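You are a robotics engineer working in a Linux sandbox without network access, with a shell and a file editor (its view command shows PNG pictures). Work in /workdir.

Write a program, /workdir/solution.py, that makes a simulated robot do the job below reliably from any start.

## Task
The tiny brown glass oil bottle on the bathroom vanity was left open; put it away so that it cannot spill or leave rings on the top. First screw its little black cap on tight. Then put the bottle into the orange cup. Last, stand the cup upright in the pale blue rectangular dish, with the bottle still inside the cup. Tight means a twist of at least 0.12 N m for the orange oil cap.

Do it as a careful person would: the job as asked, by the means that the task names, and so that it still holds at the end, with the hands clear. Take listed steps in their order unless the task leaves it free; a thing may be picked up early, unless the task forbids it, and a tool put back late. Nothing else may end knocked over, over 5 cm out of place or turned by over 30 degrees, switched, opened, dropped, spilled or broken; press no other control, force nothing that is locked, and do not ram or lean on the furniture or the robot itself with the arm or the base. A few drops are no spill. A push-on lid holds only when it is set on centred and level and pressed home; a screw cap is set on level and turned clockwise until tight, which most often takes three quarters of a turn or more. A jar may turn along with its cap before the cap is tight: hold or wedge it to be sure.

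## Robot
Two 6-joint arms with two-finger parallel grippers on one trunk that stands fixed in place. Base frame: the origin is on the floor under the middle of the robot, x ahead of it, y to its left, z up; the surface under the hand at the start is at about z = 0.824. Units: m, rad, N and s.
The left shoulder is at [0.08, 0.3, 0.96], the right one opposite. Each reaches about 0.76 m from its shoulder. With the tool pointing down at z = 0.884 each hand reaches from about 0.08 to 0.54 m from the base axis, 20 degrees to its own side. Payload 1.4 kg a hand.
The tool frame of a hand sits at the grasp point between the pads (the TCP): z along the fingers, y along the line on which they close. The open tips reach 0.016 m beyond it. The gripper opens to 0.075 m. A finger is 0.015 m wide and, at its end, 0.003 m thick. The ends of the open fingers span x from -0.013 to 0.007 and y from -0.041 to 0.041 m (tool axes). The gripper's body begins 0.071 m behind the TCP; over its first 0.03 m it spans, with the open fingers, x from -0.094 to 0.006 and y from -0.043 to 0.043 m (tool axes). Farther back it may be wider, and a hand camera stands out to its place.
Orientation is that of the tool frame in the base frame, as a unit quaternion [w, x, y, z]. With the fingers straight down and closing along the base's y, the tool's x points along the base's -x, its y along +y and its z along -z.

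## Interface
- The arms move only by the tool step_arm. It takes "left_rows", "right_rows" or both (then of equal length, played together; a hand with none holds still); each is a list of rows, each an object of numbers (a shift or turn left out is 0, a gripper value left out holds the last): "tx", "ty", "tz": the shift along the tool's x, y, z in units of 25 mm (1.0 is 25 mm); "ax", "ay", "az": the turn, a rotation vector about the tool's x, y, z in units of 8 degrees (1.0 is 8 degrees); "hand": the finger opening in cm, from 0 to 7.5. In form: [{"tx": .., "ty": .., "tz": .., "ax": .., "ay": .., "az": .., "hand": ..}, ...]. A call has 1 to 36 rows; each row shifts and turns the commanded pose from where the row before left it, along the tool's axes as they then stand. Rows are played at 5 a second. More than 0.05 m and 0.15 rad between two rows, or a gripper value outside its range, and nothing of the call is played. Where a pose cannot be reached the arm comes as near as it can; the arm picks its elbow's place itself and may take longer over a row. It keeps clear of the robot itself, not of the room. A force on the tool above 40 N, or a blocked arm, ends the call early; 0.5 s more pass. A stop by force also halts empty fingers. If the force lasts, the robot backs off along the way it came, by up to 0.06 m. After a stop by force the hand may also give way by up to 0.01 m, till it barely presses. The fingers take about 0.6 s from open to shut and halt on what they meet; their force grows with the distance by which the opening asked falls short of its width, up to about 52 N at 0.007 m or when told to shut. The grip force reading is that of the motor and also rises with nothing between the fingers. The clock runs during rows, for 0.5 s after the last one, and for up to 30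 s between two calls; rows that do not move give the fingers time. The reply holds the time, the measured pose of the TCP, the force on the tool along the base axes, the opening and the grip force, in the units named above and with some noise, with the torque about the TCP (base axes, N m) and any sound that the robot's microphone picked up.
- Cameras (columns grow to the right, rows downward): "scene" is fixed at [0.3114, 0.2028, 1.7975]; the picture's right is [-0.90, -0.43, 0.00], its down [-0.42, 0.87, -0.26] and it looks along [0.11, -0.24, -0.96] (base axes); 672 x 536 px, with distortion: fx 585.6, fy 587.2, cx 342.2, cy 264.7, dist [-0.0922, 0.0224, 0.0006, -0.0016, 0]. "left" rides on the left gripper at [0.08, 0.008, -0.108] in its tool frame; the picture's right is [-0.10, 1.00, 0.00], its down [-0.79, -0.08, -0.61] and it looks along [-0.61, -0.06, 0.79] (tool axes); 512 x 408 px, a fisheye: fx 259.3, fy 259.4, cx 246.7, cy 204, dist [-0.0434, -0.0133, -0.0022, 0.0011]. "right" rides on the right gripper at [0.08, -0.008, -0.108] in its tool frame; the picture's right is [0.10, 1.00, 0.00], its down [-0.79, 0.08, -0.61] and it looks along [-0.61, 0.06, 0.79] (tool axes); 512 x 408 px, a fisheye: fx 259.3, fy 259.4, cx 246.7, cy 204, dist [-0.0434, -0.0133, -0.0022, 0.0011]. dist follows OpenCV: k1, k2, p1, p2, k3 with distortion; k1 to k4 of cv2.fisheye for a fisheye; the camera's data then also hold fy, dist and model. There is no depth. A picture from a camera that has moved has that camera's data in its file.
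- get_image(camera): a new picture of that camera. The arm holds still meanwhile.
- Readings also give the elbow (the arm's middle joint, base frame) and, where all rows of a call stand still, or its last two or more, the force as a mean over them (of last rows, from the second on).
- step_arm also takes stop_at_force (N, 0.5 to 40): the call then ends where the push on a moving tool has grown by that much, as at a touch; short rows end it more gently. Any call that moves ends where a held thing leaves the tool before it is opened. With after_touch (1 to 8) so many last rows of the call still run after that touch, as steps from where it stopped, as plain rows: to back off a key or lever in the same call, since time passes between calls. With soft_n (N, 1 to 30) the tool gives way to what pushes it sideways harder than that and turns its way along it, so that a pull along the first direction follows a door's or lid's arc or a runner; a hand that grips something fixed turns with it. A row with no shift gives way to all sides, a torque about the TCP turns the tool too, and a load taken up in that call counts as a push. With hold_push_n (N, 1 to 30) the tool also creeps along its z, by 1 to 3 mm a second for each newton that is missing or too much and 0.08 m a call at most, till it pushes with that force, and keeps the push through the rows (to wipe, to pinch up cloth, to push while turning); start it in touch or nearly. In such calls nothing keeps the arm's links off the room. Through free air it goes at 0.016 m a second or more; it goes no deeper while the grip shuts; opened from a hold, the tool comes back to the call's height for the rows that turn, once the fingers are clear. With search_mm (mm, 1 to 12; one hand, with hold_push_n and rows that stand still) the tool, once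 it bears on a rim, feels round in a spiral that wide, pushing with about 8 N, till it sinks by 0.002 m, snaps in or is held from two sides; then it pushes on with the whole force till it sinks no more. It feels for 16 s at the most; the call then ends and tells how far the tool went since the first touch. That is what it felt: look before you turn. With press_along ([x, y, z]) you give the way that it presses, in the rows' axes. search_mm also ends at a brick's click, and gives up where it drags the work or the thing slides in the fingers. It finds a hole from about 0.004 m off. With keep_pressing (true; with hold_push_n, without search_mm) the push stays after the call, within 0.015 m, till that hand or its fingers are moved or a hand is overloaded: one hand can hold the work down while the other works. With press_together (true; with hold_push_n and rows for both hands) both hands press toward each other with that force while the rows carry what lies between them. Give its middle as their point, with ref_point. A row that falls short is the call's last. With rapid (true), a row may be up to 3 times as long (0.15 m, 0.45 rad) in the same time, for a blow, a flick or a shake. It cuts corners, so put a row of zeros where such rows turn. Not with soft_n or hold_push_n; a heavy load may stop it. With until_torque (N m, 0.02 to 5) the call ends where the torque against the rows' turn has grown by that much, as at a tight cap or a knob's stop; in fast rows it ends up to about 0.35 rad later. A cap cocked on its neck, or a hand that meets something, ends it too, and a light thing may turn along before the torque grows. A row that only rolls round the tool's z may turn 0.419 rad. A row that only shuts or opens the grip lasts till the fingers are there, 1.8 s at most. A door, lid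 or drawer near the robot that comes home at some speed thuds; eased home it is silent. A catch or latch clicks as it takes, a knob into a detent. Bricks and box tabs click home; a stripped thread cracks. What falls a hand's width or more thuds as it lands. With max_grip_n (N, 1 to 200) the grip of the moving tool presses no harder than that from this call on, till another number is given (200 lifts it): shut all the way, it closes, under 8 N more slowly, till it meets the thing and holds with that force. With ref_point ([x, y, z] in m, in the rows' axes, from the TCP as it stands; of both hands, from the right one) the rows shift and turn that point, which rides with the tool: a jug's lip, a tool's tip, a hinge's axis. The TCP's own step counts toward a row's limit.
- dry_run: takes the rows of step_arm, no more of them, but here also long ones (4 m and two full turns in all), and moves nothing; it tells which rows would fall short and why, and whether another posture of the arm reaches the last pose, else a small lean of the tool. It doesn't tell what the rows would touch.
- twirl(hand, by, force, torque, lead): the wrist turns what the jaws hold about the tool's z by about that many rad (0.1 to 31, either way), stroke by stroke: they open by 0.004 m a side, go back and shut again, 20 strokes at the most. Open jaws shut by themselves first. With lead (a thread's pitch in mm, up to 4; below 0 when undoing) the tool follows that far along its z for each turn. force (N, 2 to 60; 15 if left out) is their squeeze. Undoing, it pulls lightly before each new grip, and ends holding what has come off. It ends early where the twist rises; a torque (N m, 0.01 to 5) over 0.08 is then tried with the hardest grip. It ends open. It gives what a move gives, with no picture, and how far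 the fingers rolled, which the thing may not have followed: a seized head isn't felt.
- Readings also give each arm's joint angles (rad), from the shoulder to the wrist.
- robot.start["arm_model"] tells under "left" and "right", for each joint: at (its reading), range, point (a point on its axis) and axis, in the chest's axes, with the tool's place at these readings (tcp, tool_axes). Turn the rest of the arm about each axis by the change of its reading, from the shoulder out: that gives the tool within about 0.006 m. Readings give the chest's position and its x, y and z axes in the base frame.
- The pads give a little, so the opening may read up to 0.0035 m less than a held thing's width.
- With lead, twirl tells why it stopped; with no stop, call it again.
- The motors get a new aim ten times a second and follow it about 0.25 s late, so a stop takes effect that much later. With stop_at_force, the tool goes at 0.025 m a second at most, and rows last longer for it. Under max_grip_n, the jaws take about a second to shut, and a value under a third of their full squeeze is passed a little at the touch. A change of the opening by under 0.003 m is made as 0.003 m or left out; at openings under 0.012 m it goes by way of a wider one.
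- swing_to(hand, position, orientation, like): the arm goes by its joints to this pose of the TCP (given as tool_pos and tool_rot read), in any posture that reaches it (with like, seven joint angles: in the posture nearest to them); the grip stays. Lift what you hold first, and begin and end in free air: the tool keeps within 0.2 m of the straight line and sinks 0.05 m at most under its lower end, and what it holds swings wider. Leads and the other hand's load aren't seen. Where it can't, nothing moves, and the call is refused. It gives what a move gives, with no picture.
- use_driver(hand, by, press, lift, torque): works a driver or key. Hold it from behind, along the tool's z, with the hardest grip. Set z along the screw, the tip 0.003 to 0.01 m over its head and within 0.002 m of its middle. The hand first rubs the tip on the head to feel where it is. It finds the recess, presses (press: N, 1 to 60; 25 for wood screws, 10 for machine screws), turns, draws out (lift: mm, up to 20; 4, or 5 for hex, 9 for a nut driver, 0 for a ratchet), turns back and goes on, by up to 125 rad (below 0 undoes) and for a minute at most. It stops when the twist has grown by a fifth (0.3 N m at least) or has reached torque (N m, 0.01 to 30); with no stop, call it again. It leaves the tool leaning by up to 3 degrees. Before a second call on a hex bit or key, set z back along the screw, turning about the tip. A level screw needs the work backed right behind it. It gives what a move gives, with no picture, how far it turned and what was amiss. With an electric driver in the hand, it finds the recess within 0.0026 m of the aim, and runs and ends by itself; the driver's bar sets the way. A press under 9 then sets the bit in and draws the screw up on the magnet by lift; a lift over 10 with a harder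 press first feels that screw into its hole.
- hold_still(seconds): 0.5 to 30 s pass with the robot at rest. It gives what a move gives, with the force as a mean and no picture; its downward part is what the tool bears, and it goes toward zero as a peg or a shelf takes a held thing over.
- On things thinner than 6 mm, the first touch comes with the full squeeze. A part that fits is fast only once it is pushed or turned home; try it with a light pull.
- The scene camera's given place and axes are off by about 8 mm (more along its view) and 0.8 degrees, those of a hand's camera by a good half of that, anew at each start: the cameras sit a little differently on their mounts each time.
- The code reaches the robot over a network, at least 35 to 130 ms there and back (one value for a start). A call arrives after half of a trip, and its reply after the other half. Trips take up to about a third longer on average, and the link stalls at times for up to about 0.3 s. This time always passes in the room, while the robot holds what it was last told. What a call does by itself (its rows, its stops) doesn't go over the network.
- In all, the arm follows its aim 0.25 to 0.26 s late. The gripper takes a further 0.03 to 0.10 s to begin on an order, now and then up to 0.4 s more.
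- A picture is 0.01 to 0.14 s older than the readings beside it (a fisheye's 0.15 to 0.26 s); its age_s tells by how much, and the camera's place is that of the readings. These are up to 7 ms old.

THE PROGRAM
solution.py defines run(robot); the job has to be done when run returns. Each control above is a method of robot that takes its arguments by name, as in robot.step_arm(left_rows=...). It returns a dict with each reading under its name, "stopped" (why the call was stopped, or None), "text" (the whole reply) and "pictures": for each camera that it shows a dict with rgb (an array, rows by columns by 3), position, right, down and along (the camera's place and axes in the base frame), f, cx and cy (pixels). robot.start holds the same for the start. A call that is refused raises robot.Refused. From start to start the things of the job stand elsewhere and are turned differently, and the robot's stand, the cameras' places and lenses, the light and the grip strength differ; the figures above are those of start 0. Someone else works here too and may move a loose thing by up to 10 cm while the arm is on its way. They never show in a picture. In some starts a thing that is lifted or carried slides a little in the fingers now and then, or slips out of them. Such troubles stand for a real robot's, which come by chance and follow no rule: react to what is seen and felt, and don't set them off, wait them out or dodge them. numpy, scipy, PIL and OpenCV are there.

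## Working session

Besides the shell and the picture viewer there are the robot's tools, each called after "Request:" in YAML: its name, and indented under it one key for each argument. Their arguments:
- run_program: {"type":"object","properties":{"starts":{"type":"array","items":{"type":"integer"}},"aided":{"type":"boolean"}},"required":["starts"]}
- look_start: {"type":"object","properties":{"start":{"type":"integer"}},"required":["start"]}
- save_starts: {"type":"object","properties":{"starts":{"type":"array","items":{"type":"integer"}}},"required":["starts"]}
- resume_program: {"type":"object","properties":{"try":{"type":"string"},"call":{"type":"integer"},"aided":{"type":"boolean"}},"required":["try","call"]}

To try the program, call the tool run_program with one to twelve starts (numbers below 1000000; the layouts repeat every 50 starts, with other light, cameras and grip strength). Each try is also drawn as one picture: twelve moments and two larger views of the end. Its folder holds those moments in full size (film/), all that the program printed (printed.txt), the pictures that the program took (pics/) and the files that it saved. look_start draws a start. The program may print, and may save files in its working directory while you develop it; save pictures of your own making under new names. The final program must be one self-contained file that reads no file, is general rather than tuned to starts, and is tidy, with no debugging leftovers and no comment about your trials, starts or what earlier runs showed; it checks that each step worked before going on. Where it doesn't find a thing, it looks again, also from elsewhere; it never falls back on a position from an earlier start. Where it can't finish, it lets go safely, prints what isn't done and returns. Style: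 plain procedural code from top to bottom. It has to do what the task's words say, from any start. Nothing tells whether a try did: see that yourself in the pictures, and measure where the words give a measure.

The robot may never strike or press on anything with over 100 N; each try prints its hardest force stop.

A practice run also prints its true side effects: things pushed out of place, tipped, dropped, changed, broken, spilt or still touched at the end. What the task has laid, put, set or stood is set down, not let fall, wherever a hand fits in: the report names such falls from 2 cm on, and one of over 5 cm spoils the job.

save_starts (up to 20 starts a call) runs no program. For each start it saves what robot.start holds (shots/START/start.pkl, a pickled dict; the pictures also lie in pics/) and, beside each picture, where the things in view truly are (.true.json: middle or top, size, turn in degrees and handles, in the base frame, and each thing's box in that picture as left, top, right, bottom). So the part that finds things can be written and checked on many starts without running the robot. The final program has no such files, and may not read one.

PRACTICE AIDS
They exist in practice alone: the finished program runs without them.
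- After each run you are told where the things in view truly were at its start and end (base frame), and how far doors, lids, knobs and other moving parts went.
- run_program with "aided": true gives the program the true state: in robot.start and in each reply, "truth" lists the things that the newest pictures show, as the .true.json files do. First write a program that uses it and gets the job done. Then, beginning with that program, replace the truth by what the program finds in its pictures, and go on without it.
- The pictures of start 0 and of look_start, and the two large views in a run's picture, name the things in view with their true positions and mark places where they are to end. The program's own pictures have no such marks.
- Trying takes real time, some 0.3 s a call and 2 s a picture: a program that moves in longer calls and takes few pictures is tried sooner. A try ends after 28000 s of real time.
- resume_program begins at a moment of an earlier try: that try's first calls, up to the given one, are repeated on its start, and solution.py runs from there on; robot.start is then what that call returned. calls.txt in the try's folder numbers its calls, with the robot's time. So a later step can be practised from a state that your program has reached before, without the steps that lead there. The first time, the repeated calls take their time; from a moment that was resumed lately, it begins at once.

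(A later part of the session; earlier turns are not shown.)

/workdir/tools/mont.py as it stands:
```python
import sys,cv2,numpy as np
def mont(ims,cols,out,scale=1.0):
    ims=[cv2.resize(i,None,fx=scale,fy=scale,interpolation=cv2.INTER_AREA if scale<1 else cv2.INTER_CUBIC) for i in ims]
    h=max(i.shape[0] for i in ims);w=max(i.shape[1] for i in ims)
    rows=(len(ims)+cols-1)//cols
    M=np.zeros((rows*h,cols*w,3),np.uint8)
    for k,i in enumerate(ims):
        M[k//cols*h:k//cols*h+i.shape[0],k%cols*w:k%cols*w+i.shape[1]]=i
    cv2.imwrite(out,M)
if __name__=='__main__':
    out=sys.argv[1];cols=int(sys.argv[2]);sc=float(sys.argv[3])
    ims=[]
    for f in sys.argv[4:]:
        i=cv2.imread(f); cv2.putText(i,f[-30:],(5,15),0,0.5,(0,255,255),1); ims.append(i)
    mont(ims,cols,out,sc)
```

Request:
run_program:
  starts: [0]
  aided: true

```text
start 0: the program ran to its end; ended at 56 s after 71 calls; force stops 0; side effects: none; picture: runs/003_start0/film.png
truly, at the start (base frame, m): orange oil bottle middle [0.431, -0.066, 0.858], turned -34.0 degrees; orange cup middle [0.508, 0.092, 0.872], turned -11.0 degrees; soap dish middle [0.441, -0.208, 0.839], turned -143.0 degrees; curling iron switch middle [0.429, -0.347, 0.866], slid to 0.0 (shut 0.0, open 0.012); curling iron middle [0.473, -0.391, 0.843], turned -45.0 degrees; water spray trigger middle [0.572, -0.31, 0.96], turned to -0.0 degrees (shut 0.0, open 22.0); hair dryer cord middle [0.397, -0.437, 0.927]; curling iron cord middle [0.489, -0.341, 0.719]; curling iron clamp middle [0.506, -0.424, 0.861], turned to -0.0 degrees (shut 0.0, open 20.0); water spray bottle middle [0.601, -0.327, 0.917], turned -120.0 degrees; orange oil cap middle [0.608, 0.17, 0.837], turned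 -45.0 degrees; glass ring dish middle [0.417, -0.481, 0.985], turned -45.0 degrees; fuchsia lipstick middle [0.343, -0.484, 0.995], turned -45.0 degrees; fuchsia lipstick cap middle [0.343, -0.484, 1.02], turned -45.0 degrees; beard wash bottle middle [0.681, -0.295, 0.899], turned -155.0 degrees; beard wash pump middle [0.678, -0.288, 0.997], slid to -0.0 (shut 0.0, open 0.014)
truly, at the end (base frame, m): orange oil bottle middle [0.431, -0.066, 0.858], turned -34.0 degrees; orange cup middle [0.508, 0.092, 0.872], turned -11.0 degrees; soap dish middle [0.441, -0.208, 0.839], turned -143.0 degrees; orange oil cap middle [0.608, 0.17, 0.837], turned -45.0 degrees; curling iron switch middle [0.429, -0.347, 0.866], slid to 0.0 (shut 0.0, open 0.012); curling iron middle [0.473, -0.391, 0.843], turned -45.0 degrees; water spray trigger middle [0.572, -0.31, 0.96], turned to -0.0 degrees (shut 0.0, open 22.0); curling iron cord middle [0.489, -0.341, 0.719]; hair dryer cord middle [0.397, -0.437, 0.927]; coil hair tie middle [0.366, -0.429, 0.974], turned 35.0 degrees; water spray bottle middle [0.601, -0.327, 0.917], turned -120.0 degrees; curling iron clamp middle [0.506, -0.424, 0.861], turned to -0.0 degrees (shut 0.0, open 20.0); beard wash bottle middle [0.681, -0.295, 0.899], turned -155.0 degrees; face mist spray button middle [0.892, 0.119, 0.919], slid to -0.0 (shut 0.0, open 0.005); sink stopper middle [0.668, -0.057, 0.711], slid to 0.0 (shut 0.0, open 0.006); glass ring dish middle [0.417, -0.481, 0.985], turned -45.0 degrees
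truly, parts that move: curling iron switch slides from 0 (shut) to 12 (open) mm: 0 at the start, 0 to 0 on the way, 0 at the end; water spray trigger turns from 0 (shut) to 22 (open) degrees: -0 at the start, -0 to -0 on the way, -0 at the end; curling iron clamp turns from 0 (shut) to 20 (open) degrees: -0 at the start, -0 to -0 on the way, -0 at the end; beard wash pump slides from 0 (shut) to 14 (open) mm: -0 at the start, -0 to -0 on the way, -0 at the end; sink stopper slides from 0 (shut) to 6 (open) mm: 0 at the start, 0 to 0 on the way, 0 at the end; cold sink handle turns from 0 (shut) to 70 (open) degrees: 0 at the start, 0 to 0 on the way, 0 at the end; pop-up drain rod slides from 0 (shut) to 20 (open) mm: -0 at the start, -0 to -0 on the way, -0 at the end; face mist spray button slides from 0 (shut) to 5 (open) mm: -0 at the start, -0 to -0 on the way, -0 at the end
0.02  0.66 -0.11] F [0.7, -0.5, -1.5] T [0.0, -0.04, -0.04] w 0.075 0.0 q [-0.005, 0.094, 0.0, 1.731, 0.979, 1.567, -0.007]
+z1 left t 38.7 p [0.3953 0.3016 0.9793] err mm [ 0.1 -0.1 -4.6] deg [ 0.02  0.66 -0.11] F [-0.4, 0.8, -2.4] T [-0.02, -0.02, -0.03] w 0.075 0.0 q [-0.005, 0.094, 0.0, 1.726, 0.984, 1.567, -0.007]
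+z1 left t 39.5 p [0.3949 0.3017 0.9793] err mm [-0.3  0.  -5.6] deg [ 0.02  0.66 -0.11] F [-0.1, 0.9, -1.7] T [-0.03, -0.02, -0.03] w 0.075 0.1 q [-0.005, 0.094, 0.0, 1.724, 0.986, 1.567, -0.007]
+z1 left t 40.3 p [0.395  0.3022 0.9805] err mm [-0.2  0.5 -5.4] deg [ 0.02  0.66 -0.11] F [-0.7, -0.3, -2.3] T [0.01, -0.04, -0.04] w 0.075 0.0 q [-0.007, 0.094, 0.0, 1.721, 0.99, 1.567, -0.007]
 right t 42.1 p [ 0.3608 -0.2009  0.9793] err mm [ 0.8 -0.9 -0.7] deg [-0.23  0.29 -0.5 ] F [2.2, 0.3, -0.3] T [-0.05, 0.01, -0.09] w 0.075 0.0 q [0.309, 0.021, 0.0, 1.805, 0.977, 1.503, -0.194]
taken ['stopped', 'text', 'taken', 'truth', 'pictures']
 right t 43.8 p [ 0.3995 -0.0935  0.941 ] err mm [-0.5 -3.5  1. ] deg [-0.33 -0.2  -0.16] F [-3.2, -2.0, -0.4] T [-0.04, 0.05, 0.01] w 0.075 0.0 q [0.531, 0.185, 0.0, 1.817, 0.621, 1.494, -0.145]
 right t 45.3 p [ 0.3809 -0.1092  0.8781] err mm [ 0.9  0.8 -1.9] deg [-0.34  0.11  0.08] F [4.2, 3.7, -1.4] T [-0.12, 0.04, -0.06] w 0.075 0.0 q [0.469, -0.003, 0.0, 2.555, -0.353, 1.386, -0.136]
 right t 46.4 p [ 0.4075 -0.0872  0.8693] err mm [-2.5 -2.2 -0.7] deg [-0.05  0.05  0.34] F [-3.3, -3.1, 0.6] T [-0.03, 0.01, 0.12] w 0.075 0.0 q [0.492, 0.148, 0.0, 2.442, -0.396, 1.398, -0.124]
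 right t 47.9 p [ 0.3632 -0.1295  0.9003] err mm [3.2 0.5 0.3] deg [ 0.16 -0.2  -0.15] F [3.3, 3.2, -2.1] T [0.04, -0.05, -0.11] w 0.075 0.0 q [0.428, -0.18, 0.0, 2.604, -0.23, 1.353, -0.155]
 left t 49.7 p [0.5462 0.2229 0.9612] err mm [-3.8  2.9  1.2] deg [0.28 0.25 0.88] F [-3.9, 0.4, -1.0] T [0.05, 0.07, 0.01] w 0.075 0.0 q [0.134, 0.476, 0.0, 1.374, 0.695, 1.459, -0.168]
 left t 51.0 p [0.5727 0.1982 0.8927] err mm [-2.3  3.2  2.7] deg [0.2  0.06 0.55] F [1.6, 1.0, 0.6] T [-0.04, 0.13, 0.03] w 0.075 0.1 q [0.157, 0.653, 0.0, 1.372, 0.539, 1.372, -0.297]
 left t 52.0 p [0.5917 0.1816 0.8677] err mm [-3.3  1.6  2.7] deg [-0.01  0.31 -0.16] F [-9.2, 2.8, -0.2] T [0.0, 0.05, -0.07] w 0.075 0.1 q [0.182, 0.768, 0.0, 1.278, 0.518, 1.375, -0.284]
 left t 53.6 p [0.5521 0.2178 0.9536] err mm [ 2.1 -2.2 -6.4] deg [ 0.29  0.43 -0.58] F [8.0, -0.6, 0.9] T [-0.04, -0.02, -0.06] w 0.075 0.1 q [0.141, 0.511, 0.0, 1.353, 0.688, 1.45, -0.182]
```

```bash
cd /workdir && ls -R runs/003_start0 | head -70; cut -c1-1500 runs/003_start0/printed.txt | sed 's/ F \[.*q / q /' | head -75 | cut -c1-400
```

```text
runs/003_start0:
calls.txt
film
film.png
log.pkl
pics
printed.txt
solution.py

runs/003_start0/film:
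00_0s.png
01_5s.png
02_11s.png
03_16s.png
04_22s.png
05_28s.png
06_39s.png
07_42s.png
08_47s.png
09_52s.png
10_52s.png
11_56s.png

runs/003_start0/pics:
000_left.json
000_left.png
000_right.json
000_right.png
000_scene.json
000_scene.png
058_scene.json
058_scene.png
060_right.json
060_right.png
062_right.json
062_right.png
064_right.json
064_right.png
065_scene.json
065_scene.png
068_left.json
068_left.png
070_left.json
070_left.png
073_left.json
073_left.png
074_scene.json
074_scene.png
077_left.json
077_left.png
079_left.json
079_left.png
{'stopped': None, 'time': 0.0, 'left_tool_pos': [0.3982, 0.3017, 0.8859], 'left_tool_rot': [0.003, 0.0, 1.0, -0.001], 'left_wrist_force': [0.5, -0.2, 0.4], 'left_ft_torque': [0.03, 0.02, -0.02], 'left_width': 0.075, 'left_finger_force': 0.1, 'left_joint angles': [-0.005, 0.466, 0.0, 1.625, 1.047, 1.569, -0.005], 'left_elbow': [0.1988, 0.3009, 1.1961], 'right_tool_pos': [0.3897, -0.2234, 0.8856], '
['Refused', 'start']
time: 1.4
left_tool_pos: [0.398, 0.3019, 0.984]
left_tool_rot: [0.168, -0.001, 0.986, 0.001]
left_wrist_force: [6.7, 0.5, 3.4]
left_ft_torque: [-0.03, 0.06, -0.03]
left_width: 0.075
left_finger_force: 0.0
left_joint angles: [-0.005, 0.106, 0.0, 1.695, 1.005, 1.571, -0.003]
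left_elbow: [0.1079, 0.3, 1.223]
right_tool_pos: [0.3898, -0.2236, 0.8856]
right_tool_rot: [0.006, -0.001, 1.0, -0.003]
right_wrist_force: [0.8, -0.9, 0.3]
right_ft_torque: [0.03, -0.01, -0.01]
right_width: 0.075
right_finger_force: 0.0
right_joint angles: [0.204, 0.457, 0.0, 1.635, 1.037, 1.578, 0.204]
right_elbow: [0.1941, -0.272, 1.1971]
left joints allow a turn about the tool's z of: [2.094, -2.094]
chest position: [0.0, -0.0001, 0.9601]
chest axes: [[1.0, 0.0, 0.0], [0.0, 1.0, 0.0], [0.0, 0.0, 1.0]] ['stopped', 'text', 'time', 'left_tool_pos', 'left_tool_rot', 'left_wrist_force', 'left_ft_torque', 'left_width', 'left_finger_force', 'left_joint angles', 'left_elbow', 'right_tool_pos', 'right_tool_rot', 'right_wrist_force', 'right_ft_torque', 'right_width', 'right_finger_force', 'right_joint angles', 'right_elbow', "left joints all
 left t 1.4 p [0.398  0.3019 0.984 ] err mm [-0.2  0.2 -1.9] deg [0.09 0.66 0.13] q [-0.005, 0.106, 0.0, 1.695, 1.005, 1.571, -0.003]
zero left t 2.4 p [0.398  0.302  0.9839] err mm [-0.2  0.3 -2. ] deg [0.09 0.66 0.13] q [-0.005, 0.106, 0.0, 1.695, 1.005, 1.571, -0.003]
zero left t 3.4 p [0.3979 0.302  0.9839] err mm [-0.3  0.3 -2. ] deg [0.09 0.66 0.13] q [-0.005, 0.106, 0.0, 1.695, 1.005, 1.571, -0.003]
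zero left t 4.4 p [0.3979 0.302  0.9839] err mm [-0.3  0.3 -2. ] deg [0.09 0.66 0.13] q [-0.005, 0.106, 0.0, 1.695, 1.005, 1.571, -0.003]
+x1 left t 5.2 p [0.398  0.3021 0.9837] err mm [-1.2  0.4 -2.2] deg [0.09 0.66 0.13] q [-0.005, 0.106, 0.0, 1.695, 1.005, 1.571, -0.003]
+x1 left t 6.0 p [0.398  0.302  0.9837] err mm [-2.2  0.3 -2.2] deg [0.09 0.66 0.13] q [-0.005, 0.106, 0.0, 1.695, 1.005, 1.571, -0.003]
+x1 left t 6.8 p [0.3981 0.3022 0.9837] err mm [-3.1  0.5 -2.2] deg [0.09 0.66 0.13] q [-0.005, 0.106, 0.0, 1.695, 1.004, 1.571, -0.003]
+x1 left t 7.6 p [0.3981 0.3022 0.9837] err mm [-4.1  0.5 -2.2] deg [0.09 0.66 0.13] q [-0.005, 0.106, 0.0, 1.695, 1.004, 1.571, -0.003]
+x1 left t 8.4 p [0.399  0.3022 0.9848] err mm [-4.2  0.5 -1.1] deg [0.09 0.55 0.13] q [-0.005, 0.106, 0.0, 1.691, 1.004, 1.571, -0.003]
-x1 left t 9.2 p [0.399  0.3024 0.9848] err mm [-3.2  0.7 -1.1] deg [0.09 0.55 0.13] q [-0.005, 0.106, 0.0, 1.689, 1.004, 1.571, -0.003]
-x1 left t 10.0 p [0.399  0.3025 0.985 ] err mm [-2.2  0.8 -0.9] deg [0.09 0.55 0.13] q [-0.007, 0.106, 0.0, 1.689, 1.004, 1.571, -0.003]
-x1 left t 10.8 p [0.399  0.3025 0.9849] err mm [-1.2  0.8 -1. ] deg [0.09 0.55 0.13] q [-0.007, 0.106, 0.0, 1.689, 1.004, 1.571, -0.003]
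-x1 left t 11.6 p [0.3989 0.3025 0.9851] err mm [-0.3  0.8 -0.8] deg [0.09 0.55 0.13] q [-0.007, 0.106, 0.0, 1.689, 1.005, 1.571, -0.003]
-x1 left t 12.4 p [0.3986 0.3027 0.9847] err mm [ 0.4  1.  -1.2] deg [0.07 0.55 0.25] q [-0.007, 0.106, 0.0, 1.691, 1.005, 1.571, -0.003]
-x1 left t 13.2 p [0.3978 0.3025 0.9839] err mm [ 0.6  0.8 -2. ] deg [0.07 0.66 0.25] q [-0.007, 0.105, 0.0, 1.696, 1.004, 1.571, -0.003]
-x1 left t 14.0 p [0.3961 0.3022 0.9838] err mm [-0.1  0.5 -2.1] deg [0.09 0.66 0.13] q [-0.007, 0.098, 0.0, 1.703, 1.004, 1.571, -0.003]
-x1 left t 14.8 p [0.396  0.3022 0.9838] err mm [ 0.8  0.5 -2.1] deg [0.09 0.66 0.13] q [-0.007, 0.098, 0.0, 1.703, 1.004, 1.571, -0.003]
+y1 left t 15.6 p [0.396  0.3026 0.9837] err mm [ 0.8 -0.1 -2.2] deg [0.07 0.66 0.25] q [-0.007, 0.098, 0.0, 1.703, 1.004, 1.571, -0.003]
+y1 left t 16.4 p [0.3956 0.3034 0.9837] err mm [ 0.4 -0.3 -2.2] deg [0.07 0.66 0.25] q [-0.009, 0.096, 0.0, 1.705, 1.004, 1.571, -0.005]
+y1 left t 17.2 p [0.3954 0.3044 0.9837] err mm [ 0.2 -0.3 -2.2] deg [0.07 0.66 0.25] q [-0.012, 0.096, 0.0, 1.705, 1.004, 1.569, -0.009]
+y1 left t 18.0 p [0.3955 0.306  0.9837] err mm [ 0.3  0.3 -2.2] deg [0.07 0.66 0.25] q [-0.017, 0.096, 0.0, 1.705, 1.004, 1.569, -0.012]
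+y1 left t 18.8 p [0.3951 0.3071 0.9839] err mm [-0.1  0.4 -2. ] deg [0.07 0.66 0.25] q [-0.021, 0.096, 0.0, 1.705, 1.004, 1.567, -0.016]
+y1 left t 19.6 p [0.3951 0.3073 0.9838] err mm [-0.1 -0.4 -2.1] deg [0.07 0.66 0.25] q [-0.021, 0.096, 0.0, 1.705, 1.004, 1.567, -0.016]
+y1 left t 20.4 p [0.3952 0.3087 0.9837] err mm [ 0.  -0.  -2.2] deg [0.05 0.66 0.36] q [-0.026, 0.096, 0.0, 1.705, 1.004, 1.566, -0.019]
+y1 left t 21.1 p [0.3952 0.31   0.9838] err mm [ 0.   0.3 -2.1] deg [0.05 0.66 0.36] q [-0.03, 0.096, 0.0, 1.705, 1.004, 1.564, -0.024]
-y1 left t 21.9 p [0.3952 0.3091 0.9838] err mm [ 0.   0.4 -2.1] deg [0.07 0.66 0.25] q [-0.028, 0.096, 0.0, 1.705, 1.004, 1.566, -0.023]
-y1 left t 22.8 p [0.3952 0.3087 0.9838] err mm [ 0.   1.  -2.1] deg [0.09 0.66 0.13] q [-0.026, 0.096, 0.0, 1.705, 1.004, 1.566, -0.023]
-y1 left t 23.6 p [0.3951 0.3082 0.9836] err mm [-0.1  1.5 -2.3] deg [0.09 0.66 0.13] q [-0.024, 0.096, 0.0, 1.705, 1.004, 1.566, -0.023]
-y1 left t 24.4 p [0.395  0.307  0.9838] err mm [-0.2  1.3 -2.1] deg [-0.02  0.66  0.11] q [-0.021, 0.096, 0.0, 1.707, 1.004, 1.566, -0.017]
-y1 left t 25.1 p [0.395  0.307  0.9838] err mm [-0.2  2.3 -2.1] deg [-0.02  0.66  0.11] q [-0.021, 0.096, 0.0, 1.707, 1.004, 1.566, -0.017]
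-y1 left t 25.9 p [0.395  0.3054 0.9839] err mm [-0.2  1.7 -2. ] deg [-0.02  0.66  0.11] q [-0.016, 0.096, 0.0, 1.707, 1.004, 1.566, -0.014]
-y1 left t 26.8 p [0.395  0.3044 0.9837] err mm [-0.2  1.7 -2.2] deg [-0.13  0.66  0.09] q [-0.014, 0.096, 0.0, 1.707, 1.004, 1.566, -0.012]
-y1 left t 27.5 p [0.395  0.3039 0.9838] err mm [-0.2  2.2 -2.1] deg [-0.13  0.66  0.09] q [-0.012, 0.094, 0.0, 1.707, 1.004, 1.566, -0.01]
-z1 left t 28.3 p [0.396  0.3033 0.9837] err mm [ 0.8  1.6 -1.2] deg [-0.11  0.55 -0.02] q [-0.01, 0.094, 0.0, 1.709, 0.998, 1.566, -0.009]
-z1 left t 29.1 p [0.3956 0.3025 0.9835] err mm [ 0.4  0.8 -0.4] deg [ 0.02  0.55 -0.11] q [-0.007, 0.094, 0.0, 1.709, 0.998, 1.567, -0.009]
-z1 left t 29.9 p [0.3958 0.3018 0.982 ] err mm [ 0.6  0.1 -0.9] deg [ 0.02  0.55 -0.11] q [-0.005, 0.094, 0.0, 1.714, 0.993, 1.567, -0.007]
-z1 left t 30.7 p [0.3957 0.3019 0.9812] err mm [ 0.5  0.2 -0.7] deg [ 0.02  0.55 -0.11] q [-0.007, 0.094, 0.0, 1.717, 0.99, 1.567, -0.007]
-z1 left t 31.5 p [0.3955 0.3018 0.9801] err mm [ 0.3  0.1 -0.8] deg [ 0.02  0.66 -0.11] q [-0.007, 0.094, 0.0, 1.723, 0.986, 1.567, -0.007]
-z1 left t 32.3 p [0.3956 0.302  0.9791] err mm [ 0.4  0.3 -0.8] deg [ 0.02  0.66 -0.11] q [-0.007, 0.094, 0.0, 1.726, 0.981, 1.567, -0.007]
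-z1 left t 33.1 p [0.3954 0.302  0.9775] err mm [ 0.2  0.3 -1.4] deg [ 0.02  0.66 -0.11] q [-0.007, 0.094, 0.0, 1.731, 0.977, 1.567, -0.007]
-z1 left t 33.9 p [0.3954 0.302  0.9774] err mm [ 0.2  0.3 -0.5] deg [ 0.02  0.66 -0.11] q [-0.007, 0.094, 0.0, 1.731, 0.977, 1.567, -0.007]
+z1 left t 34.7 p [0.3953 0.302  0.9774] err mm [ 0.1  0.3 -1.5] deg [ 0.02  0.66 -0.11] q [-0.007, 0.094, 0.0, 1.731, 0.977, 1.567, -0.007]
+z1 left t 35.5 p [0.3953 0.302  0.9775] err mm [ 0.1  0.3 -2.4] deg [ 0.02  0.66 -0.11] q [-0.007, 0.094, 0.0, 1.731, 0.977, 1.567, -0.007]
+z1 left t 36.3 p [0.3953 0.302  0.9775] err mm [ 0.1  0.3 -3.4] deg [ 0.02  0.66 -0.11] q [-0.005, 0.094, 0.0, 1.731, 0.977, 1.567, -0.007]
+z1 left t 37.1 p [0.3953 0.302  0.9776] err mm [ 0.1  0.3 -4.3] deg [ 0.02  0.66 -0.11] q [-0.005, 0.094, 0.0, 1.731, 0.977, 1.567, -0.007]
+z1 left t 37.9 p [0.3949 0.3019 0.9778] err mm [-0.3  0.2 -5.1] deg [ 0.02  0.66 -0.11] q [-0.005, 0.094, 0.0, 1.731, 0.979, 1.567, -0.007]
+z1 left t 38.7 p [0.3953 0.3016 0.9793] err mm [ 0.1 -0.1 -4.6] deg [ 0.02  0.66 -0.11] q [-0.005, 0.094, 0.0, 1.726, 0.984, 1.567, -0.007]
+z1 left t 39.5 p [0.3949 0.3017 0.9793] err mm [-0.3  0.  -5.6] deg [ 0.02  0.66 -0.11] q [-0.005, 0.094, 0.0, 1.724, 0.986, 1.567, -0.007]
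+z1 left t 40.3 p [0.395  0.3022 0.9805] err mm [-0.2  0.5 -5.4] deg [ 0.02  0.66 -0.11] q [-0.007, 0.094, 0.0, 1.721, 0.99, 1.567, -0.007]
 right t 42.1 p [ 0.3608 -0.2009  0.9793] err mm [ 0.8 -0.9 -0.7] deg [-0.23  0.29 -0.5 ] q [0.309, 0.021, 0.0, 1.805, 0.977, 1.503, -0.194]
taken ['stopped', 'text', 'taken', 'truth', 'pictures']
 right t 43.8 p [ 0.3995 -0.0935  0.941 ] err mm [-0.5 -3.5  1. ] deg [-0.33 -0.2  -0.16] q [0.531, 0.185, 0.0, 1.817, 0.621, 1.494, -0.145]
 right t 45.3 p [ 0.3809 -0.1092  0.8781] err mm [ 0.9  0.8 -1.9] deg [-0.34  0.11  0.08] q [0.469, -0.003, 0.0, 2.555, -0.353, 1.386, -0.136]
```

```bash
cd /workdir && P=runs/003_start0/pics; python tools/mont.py view/a.png 3 1.3 $P/060_right.png $P/062_right.png $P/064_right.png $P/068_left.png $P/070_left.png $P/073_left.png $P/077_left.png $P/079_left.png; python tools/mont.py view/b.png 2 1.4 $P/065_scene.png $P/074_scene.png; python - <<'E'
import pickle
L=pickle.load(open('runs/003_start0/log.pkl','rb'))
for n,k,r in L:
    if n=='get_image' and k['camera']!='scene':
        print(k,[ (t['name'],t['centre'],t['box']) for t in r['truth'] if 'oil' in t['name'] or 'cup' in t['name']])
print(L[1][2]['pictures'], L[1][2]['truth'][:1])
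E
```

```text
Traceback (most recent call last):
  File "<stdin>", line 5, in <module>
KeyError: 'box'
```

View /workdir/view/a.png

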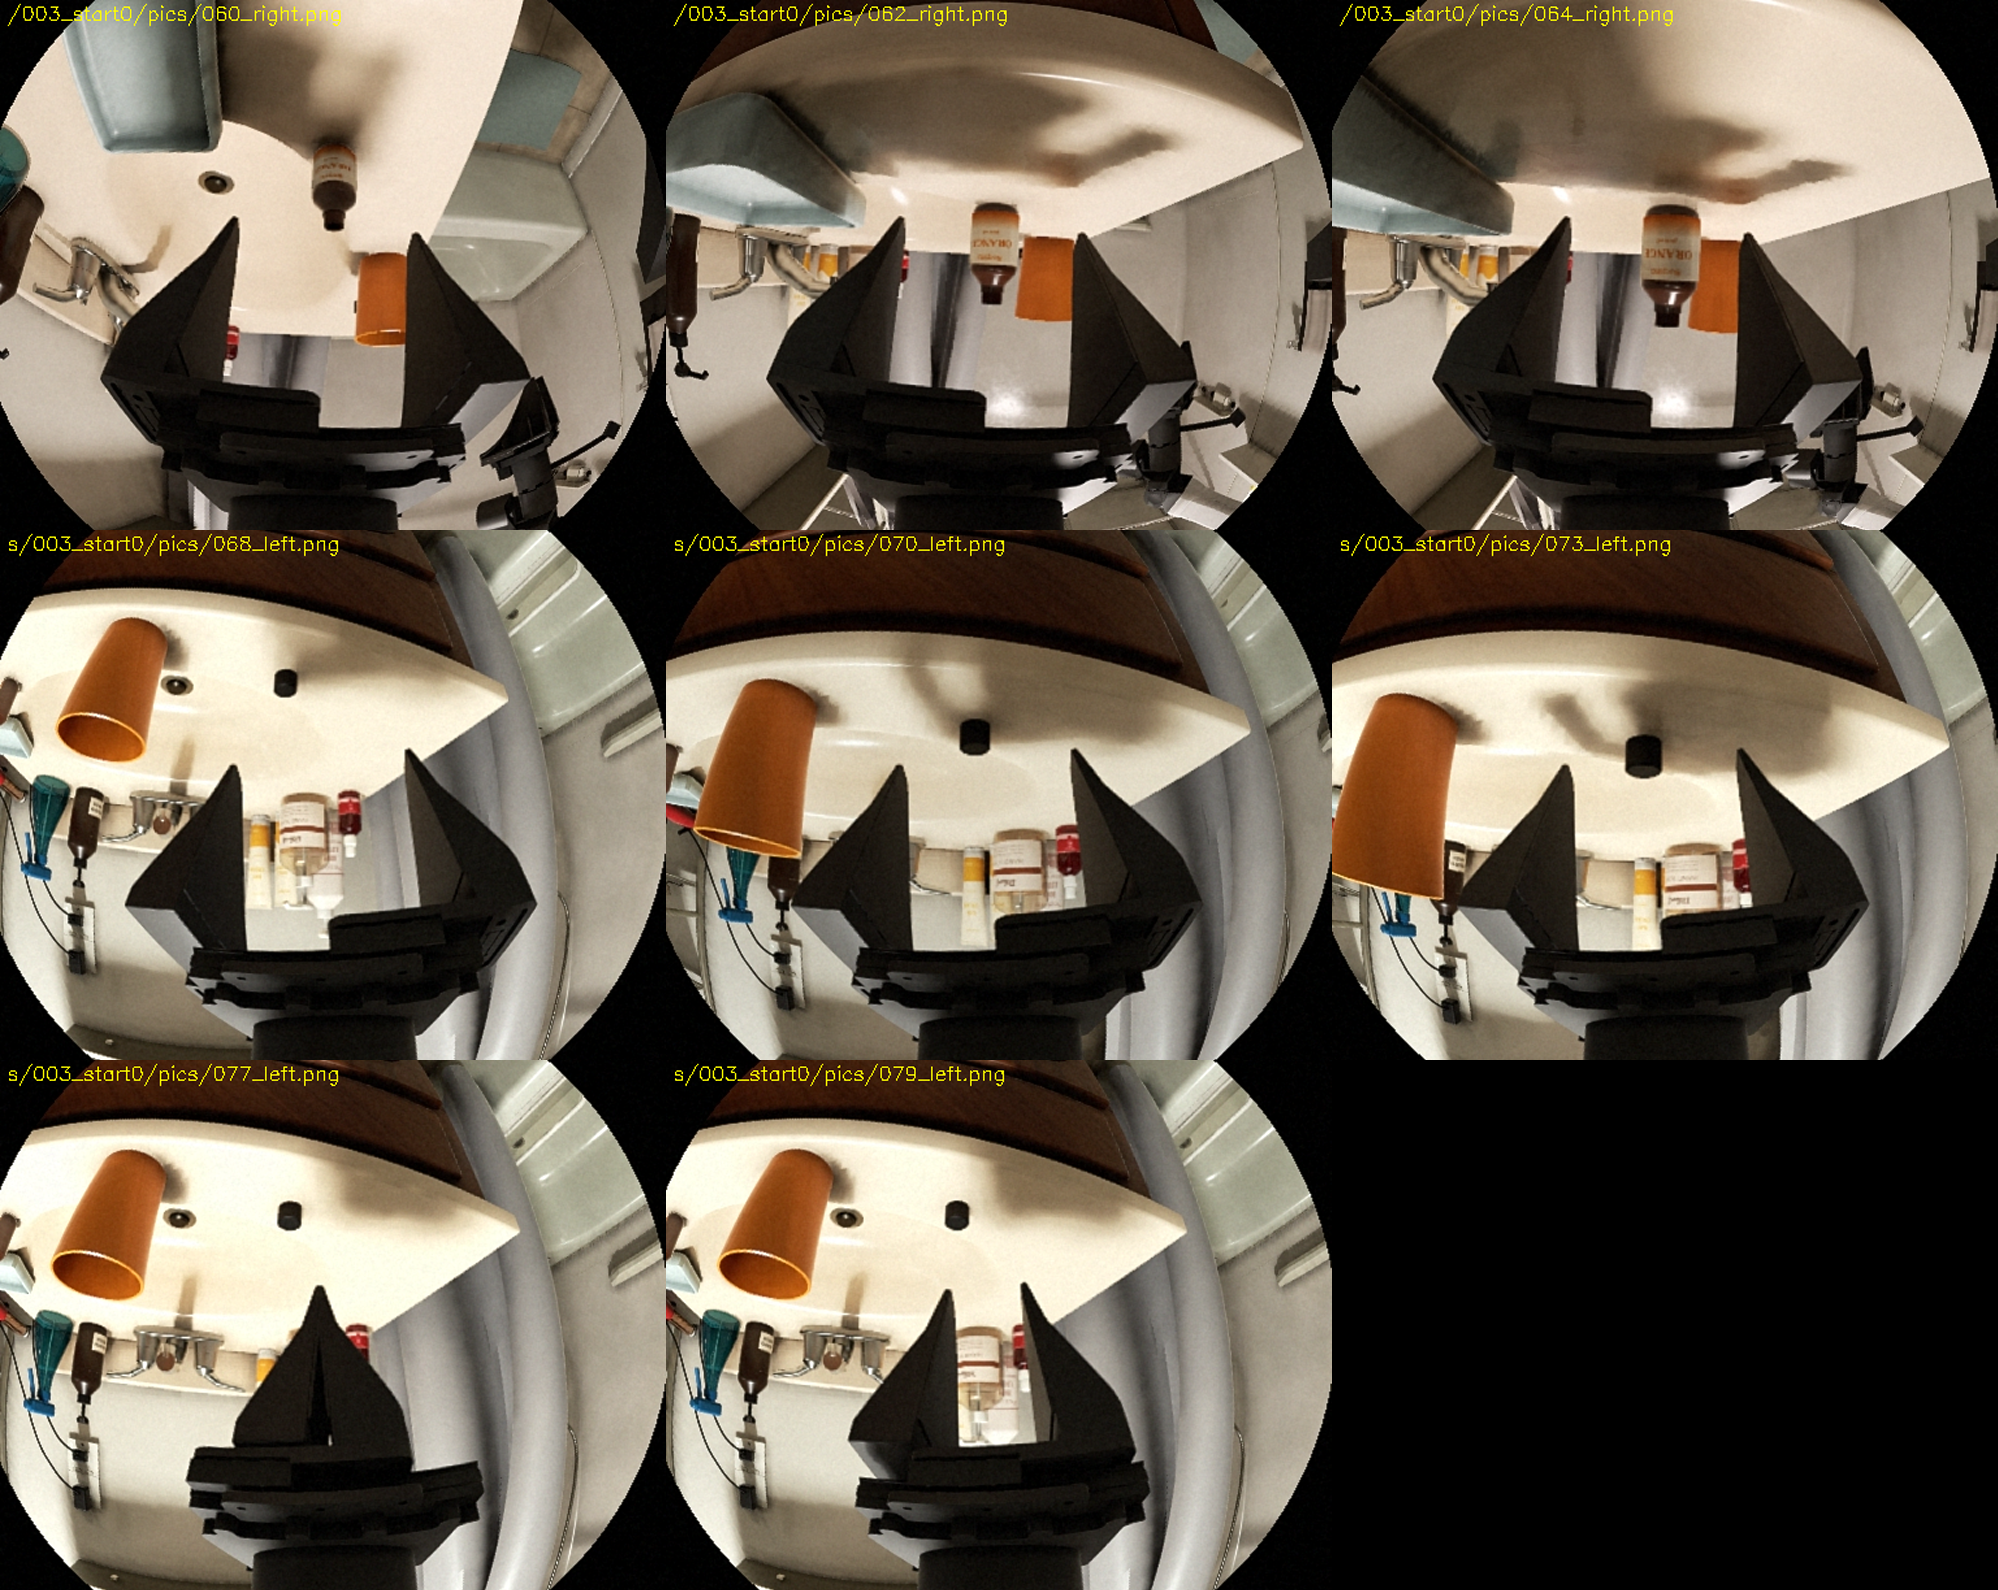

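View /workdir/view/b.png

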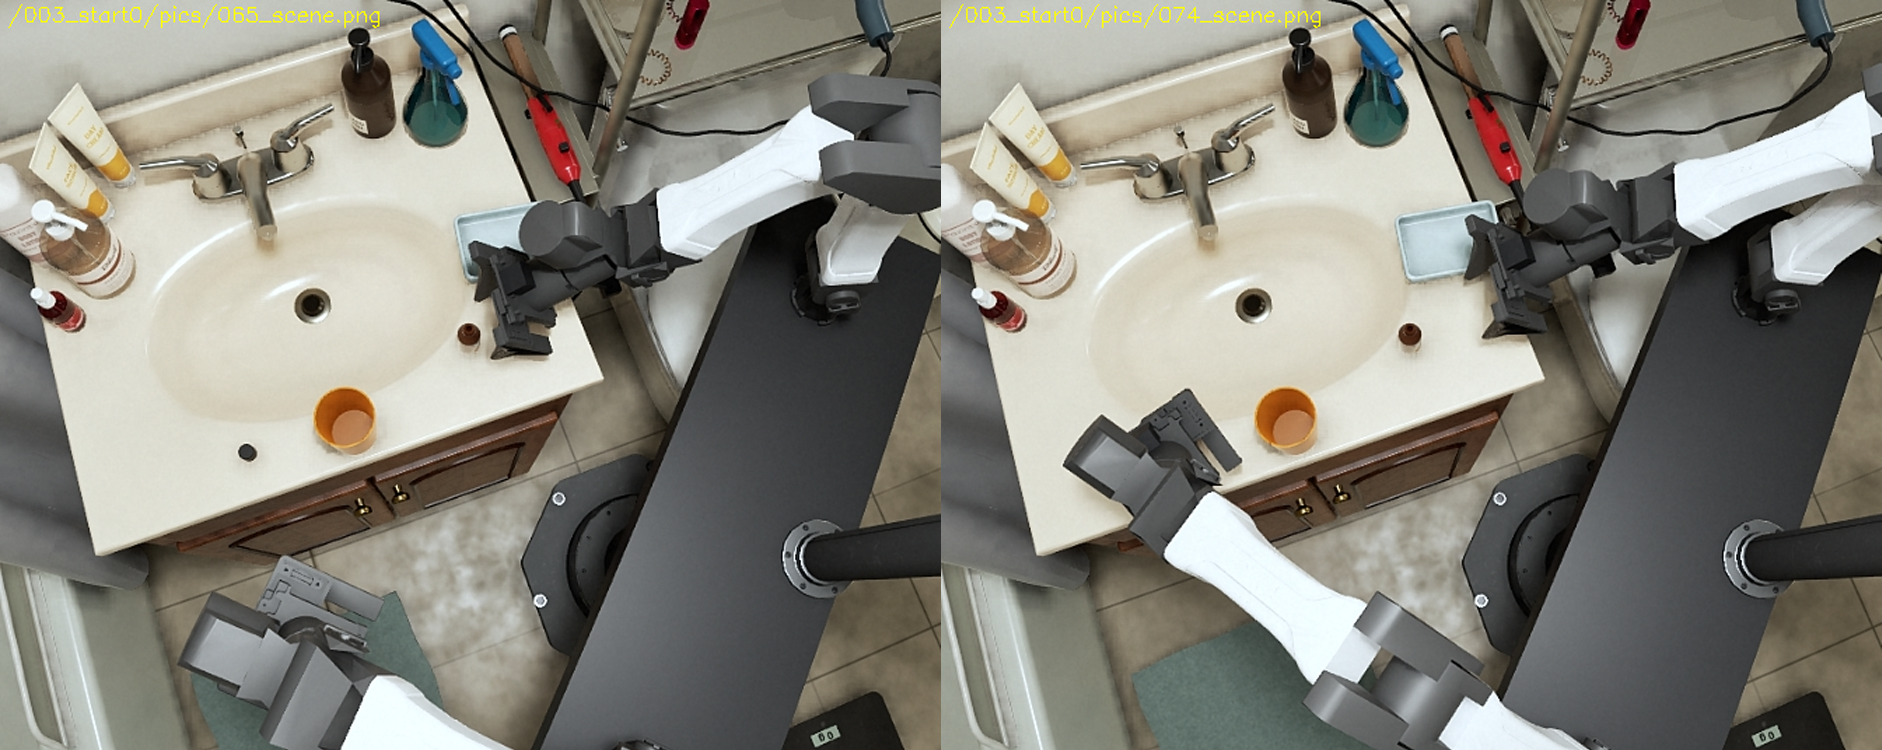

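```bash
cd /workdir && python - <<'E'
import cv2,sys,pickle,numpy as np
sys.path.insert(0,'tools')
from mont import mont
P='runs/003_start0/pics/'
a=cv2.imread(P+'064_right.png')[145:265,200:320]
b=cv2.imread(P+'060_right.png')[85:205,200:320]
c=cv2.imread(P+'073_left.png')[115:235,180:300]
g=lambda x:(255*(x/255.)**0.6).astype(np.uint8)[::-1,::-1].copy()
mont([g(a),g(b),g(c)],3,'view/a.png',5)
L=pickle.load(open('runs/003_start0/log.pkl','rb'))
print([t for t in L[5][2]['truth'] if 'oil' in t['name']], L[5][2]['pictures'].keys())
print([ (k,v) for k,v in L[5][2].items() if 'allow' in k])
E
```

```text
[{'name': 'orange oil bottle', 'centre': [0.431, -0.066, 0.858], 'size': [0.028, 0.028, 0.059], 'yaw': -34.0, 'tilt': 0, 'foot_top_z': [0.829, 0.888]}, {'name': 'orange oil cap', 'centre': [0.608, 0.17, 0.837], 'size': [0.019, 0.019, 0.016], 'yaw': -45.0, 'tilt': 0, 'foot_top_z': [0.829, 0.845]}] dict_keys([])
[("left joints allow a turn about the tool's z of", [2.094, -2.094])]
```

View /workdir/view/a.png

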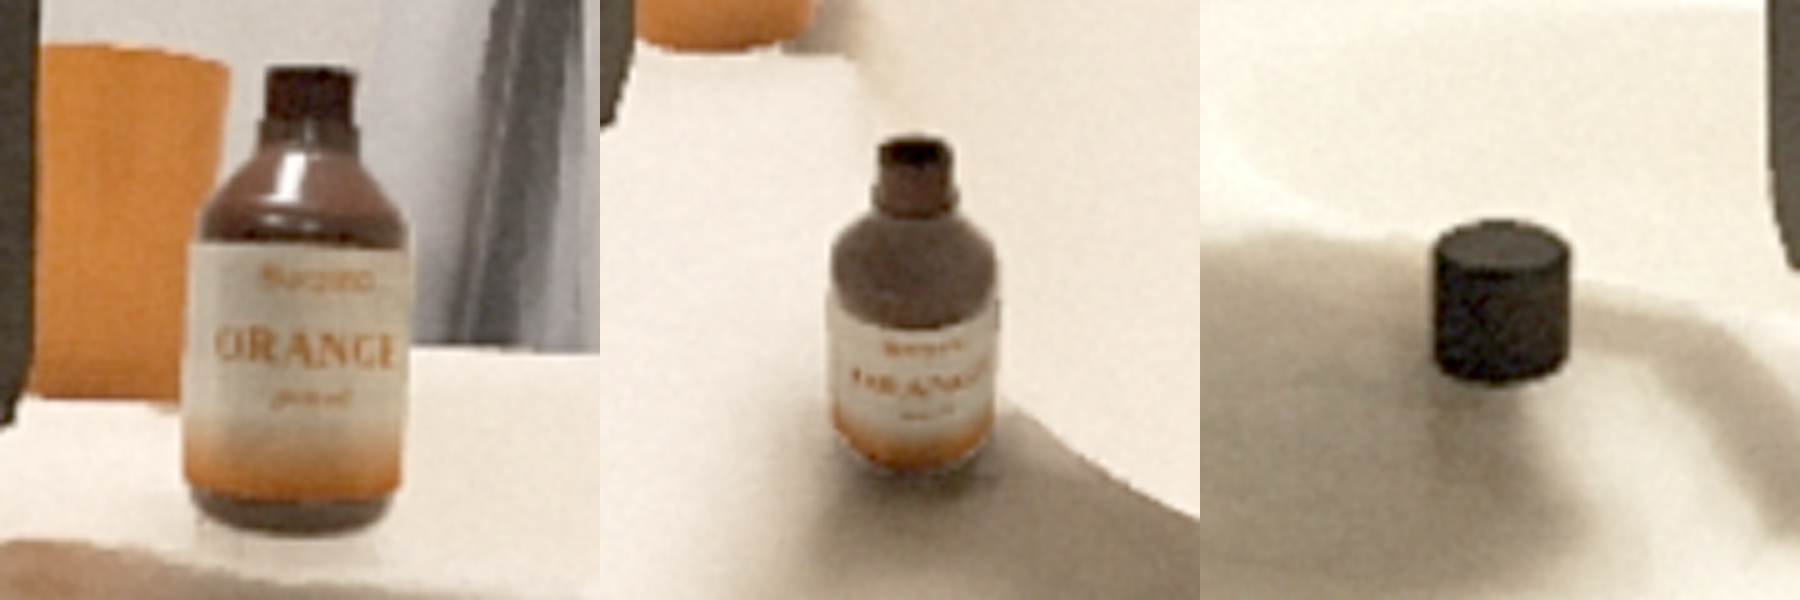

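```bash
cd /workdir
cat > tools/cam.py <<'E'
import numpy as np,cv2
from scipy.spatial.transform import Rotation as Rot
def rotv(v): return Rot.from_rotvec(v).as_matrix()
def camR(p):
    M=np.array([p['right'],p['down'],p['along']]).T
    u,s,v=np.linalg.svd(M); return u@v
def projc(p,X):
    d=p['dist']
    if p['model']=='fisheye':
        r=np.hypot(X[...,0],X[...,1])+1e-12; th=np.arctan2(r,X[...,2]); t2=th*th
        s=th*(1+t2*(d[0]+t2*(d[1]+t2*(d[2]+t2*d[3]))))/r
        x,y=X[...,0]*s,X[...,1]*s
    else:
        a,b=X[...,0]/X[...,2],X[...,1]/X[...,2]; r2=a*a+b*b
        k=1+r2*(d[0]+r2*(d[1]+r2*d[4]))
        x=a*k+2*d[2]*a*b+d[3]*(r2+2*a*a); y=b*k+d[2]*(r2+2*b*b)+2*d[3]*a*b
    return np.stack([p['f']*x+p['cx'],p['fy']*y+p['cy']],-1)
def rays(p,uv):
    uv=np.asarray(uv,float); x=(uv[...,0]-p['cx'])/p['f']; y=(uv[...,1]-p['cy'])/p['fy']; d=p['dist']
    if p['model']=='fisheye':
        td=np.hypot(x,y)+1e-12; th=td.copy()
        for i in range(15):
            t2=th*th; th=td/(1+t2*(d[0]+t2*(d[1]+t2*(d[2]+t2*d[3]))))
        s=np.sin(th)/td
        return np.stack([x*s,y*s,np.cos(th)],-1)
    a,b=x.copy(),y.copy()
    for i in range(12):
        r2=a*a+b*b; k=1+r2*(d[0]+r2*(d[1]+r2*d[4]))
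        a,b=(x-2*d[2]*a*b-d[3]*(r2+2*a*a))/k,(y-d[2]*(r2+2*b*b)-2*d[3]*a*b)/k
    v=np.stack([a,b,np.ones_like(a)],-1); return v/np.linalg.norm(v,axis=-1,keepdims=True)
def proj(p,X,c=None,R=None):
    c=p['position'] if c is None else c; R=camR(p) if R is None else R
    return projc(p,(np.asarray(X)-c)@R)
E
cat > tools/boxpnp.py <<'E'
import sys; sys.path.insert(0,'tools')
from cam import *
import pickle,json,itertools
from scipy.optimize import least_squares
np.set_printoptions(precision=2,suppress=True,linewidth=200)
def boxpnp(s,c):
    d=pickle.load(open(f'shots/{s}/start.pkl','rb')); p=d['pictures'][c]
    T=[t for t in json.load(open(f'shots/{s}/pics/000_{c}.true.json'))['things'] if 'size' in t and t.get('tilt')==0]
    C=[np.array(t['centre'])+(np.array(list(itertools.product([-.5,.5],repeat=3)))*t['size'])@rotv([0,0,np.radians(t['yaw'])]).T for t in T]
    R0=camR(p)
    def res(x):
        o=[]
        for t,X in zip(T,C):
            u=proj(p,X,p['position']+x[:3],rotv(x[3:])@R0); o+=list(np.r_[u.min(0),u.max(0)]-t['box'])
        return np.array(o)
    if len(T)<3: return None
    r=least_squares(res,np.zeros(6),loss='soft_l1')
    return r.x,r.fun,len(T),d,res(np.zeros(6))
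if __name__=='__main__':
  for s in range(14):
    for c in ['scene','left','right']:
        o=boxpnp(s,c)
        if o is None: continue
        x,f,n,d,f0=o
        e=''
        if c!='scene':
            p=d['pictures'][c]; t=np.array(d[c+'_tool_pos']); e=(p['position']+x[:3]+rotv(x[3:])@(t-p['position'])-t)*1e3
        print(s,c,n,x[:3]*1e3,np.degrees(x[3:]),'rms',np.sqrt((f**2).mean()).round(2),np.sqrt((f0**2).mean()).round(2),'tcp',e)
E
python tools/boxpnp.py
```

```text
0 scene 10 [-29.72  -6.34  12.55] [ 0.07 -0.26  0.51] rms 7.6 12.03 tcp Traceback (most recent call last):
  File "/workdir/tools/boxpnp.py", line 22, in <module>
    o=boxpnp(s,c)
  File "/workdir/tools/boxpnp.py", line 17, in boxpnp
    r=least_squares(res,np.zeros(6),loss='soft_l1')
    return func(*args, **kwargs)
    vector_fun = VectorFunction(
        fun_wrapped,
    ...<6 lines>...
        workers=workers
    )
    self._update_fun()
    ~~~~~~~~~~~~~~~~^^
    self.f = self.fun_wrapped(xp_copy(self.x))
             ~~~~~~~~~~~~~~~~^^^^^^^^^^^^^^^^^
    return np.atleast_1d(self.fun(x))
                         ~~~~~~~~^^^
    return self.f(x, *self.args, **self.kwargs)
           ~~~~~~^^^^^^^^^^^^^^^^^^^^^^^^^^^^^^
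  File "/workdir/tools/boxpnp.py", line 14, in res
    u=proj(p,X,p['position']+x[:3],rotv(x[3:])@R0); o+=list(np.r_[u.min(0),u.max(0)]-t['box'])
                                                                                     ~^^^^^^^
KeyError: 'box'
```

```bash
cd /workdir && cat > tools/sil.py <<'E'
from cam import *
import pickle,sys
from scipy.ndimage import map_coordinates
np.set_printoptions(precision=2,suppress=True,linewidth=200)
CAP=np.array([[0,0],[9.5,0],[9.5,15.2],[8.7,16],[0,16]])*1e-3
BOT=np.array([[0,0],[12,0],[13.8,2],[13.8,38.5],[12.3,42.5],[6.3,48],[6.3,52],[5.7,52.1],[5.7,59],[0,59]])*1e-3
CUP=np.array([[0,0],[27,0],[33.5,85],[0,85]])*1e-3
def outline(prof,eye,step=0.001):
    """points (object frame, z up) and outward normals on the outline"""
    D=np.hypot(eye[0],eye[1])+1e-9; a0=np.arctan2(eye[1],eye[0]); P=[];N=[]
    t=np.diff(prof,axis=0); ln=np.linalg.norm(t,axis=1); n=np.c_[t[:,1],-t[:,0]]/ln[:,None]
    def add(r,h,a,nr,nz):
        P.append(np.c_[r*np.cos(a+a0),r*np.sin(a+a0),h+0*a]); N.append(np.c_[nr*np.cos(a+a0),nr*np.sin(a+a0),nz+0*a])
    for i in range(len(t)):
        if n[i,0]>0.05:
            k=max(1,int(ln[i]/step)); s=prof[i]+(np.arange(k)[:,None]+.5)/k*t[i]
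            c=(s[:,0]+n[i,1]/n[i,0]*(s[:,1]-eye[2]))/D; ok=abs(c)<1
            for sg in(1,-1): add(s[ok,0],s[ok,1],sg*np.arccos(c[ok]),n[i,0],n[i,1])
        if i and t[i-1,0]*t[i,1]-t[i-1,1]*t[i,0]>0:
            r,h=prof[i]; a=np.linspace(-np.pi,np.pi,max(8,int(2*np.pi*r/step)),endpoint=False)
            f=[n[j,0]*(r-D*np.cos(a))+n[j,1]*(h-eye[2]) for j in(i-1,i)]
            ok=f[0]*f[1]<0; w=abs(f[1][ok])/(abs(f[0][ok])+abs(f[1][ok])); m=w[:,None]*n[i-1]+(1-w[:,None])*n[i]
            m/=np.linalg.norm(m,axis=1)[:,None]
            add(r,h,a[ok],m[:,0],m[:,1])
    P=np.vstack(P);N=np.vstack(N)
    v=P-eye; v/=np.linalg.norm(v,axis=1)[:,None]
    Q=(P+N*0.0002)[:,None]+v[:,None]*np.linspace(-.06,.06,81)[None,:,None]
    ins=(np.hypot(Q[...,0],Q[...,1])<np.interp(Q[...,2],prof[1:-1,1],prof[1:-1,0],left=0,right=0)).any(1)
    return P[~ins],N[~ins]
def edges(img,uv,n2,reach,pol=None):
    s=np.arange(-reach-1,reach+1.01,0.5)
    Q=uv[:,None]+n2[:,None]*s[None,:,None]
    V=np.stack([map_coordinates(img[...,c],[Q[...,1],Q[...,0]],order=1,mode='nearest') for c in range(img.shape[2])],-1)
    G=V[:,2:]-V[:,:-2]; s=s[1:-1]
    g=np.linalg.norm(G,axis=2) if pol is None else np.maximum(G@pol,0)
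    k=np.argmax((g*np.exp(-.5*(s/reach)**2))[:,1:-1],1)+1; i=np.arange(len(k))
    ks=np.clip(k[:,None]+np.arange(-3,4),0,len(s)-1); w=np.maximum(g[i[:,None],ks]-0.3*g[i,k][:,None],0)+1e-9
    return (w*s[ks]).sum(1)/w.sum(1),g[i,k]
def normals2(p,X,N,c,R):
    u=proj(p,X,c,R); v=X-c; T=np.cross(v,N); T/=np.linalg.norm(T,axis=1)[:,None]
    t=proj(p,X+T*1e-4,c,R)-u; n=np.c_[t[:,1],-t[:,0]]; n/=np.linalg.norm(n,axis=1)[:,None]
    n*=np.sign(((proj(p,X+N*1e-4,c,R)-u)*n).sum(1))[:,None]
    return u,n
def draw(p,pts,sc=2,col=(0,255,0),im=None):
    if im is None: im=cv2.resize(p['rgb'][...,::-1].copy(),None,fx=sc,fy=sc,interpolation=cv2.INTER_CUBIC)
    for u in pts:
        x,y=((u+.5)*sc-.5).round().astype(int)
        if 0<=x<im.shape[1] and 0<=y<im.shape[0]: im[y,x]=col; 
        if sc<=2 and 0<=x<im.shape[1]-1 and 0<=y<im.shape[0]-1: im[y:y+2,x:x+2]=col
    return im
def loadpics(run):
    L=pickle.load(open(f'{run}/log.pkl','rb')); out=[]; last=None
    for n,k,r in L:
        if 'left_tool_pos' in r: last=r
        for c,p in r.get('pictures',{}).items():
            p=dict(p); p['cam']=c; p['read']=last; p['truth']={t['name']:t for t in r.get('truth',[])}; out.append(p)
    return out,L
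E
cat > /tmp/t.py <<'E'
import sys; sys.path.insert(0,'tools')
from sil import *
from mont import mont
ps,L=loadpics('runs/003_start0')
T=ps[0]['truth']; ims=[]
for p in ps:
    if p['cam']=='scene' and ims: continue
    U=[]
    for n,pr in [('orange oil cap',CAP),('orange oil bottle',BOT),('orange cup',CUP)]:
        b=np.array(T[n]['centre']); b[2]=0.829
        X,N=outline(pr,p['position']-b); U+=list(proj(p,X+b))
    ims.append(draw(p,U,1.25))
mont(ims[:9],3,'view/a.png')
E
python /tmp/t.py
```

```text
(no output)
```

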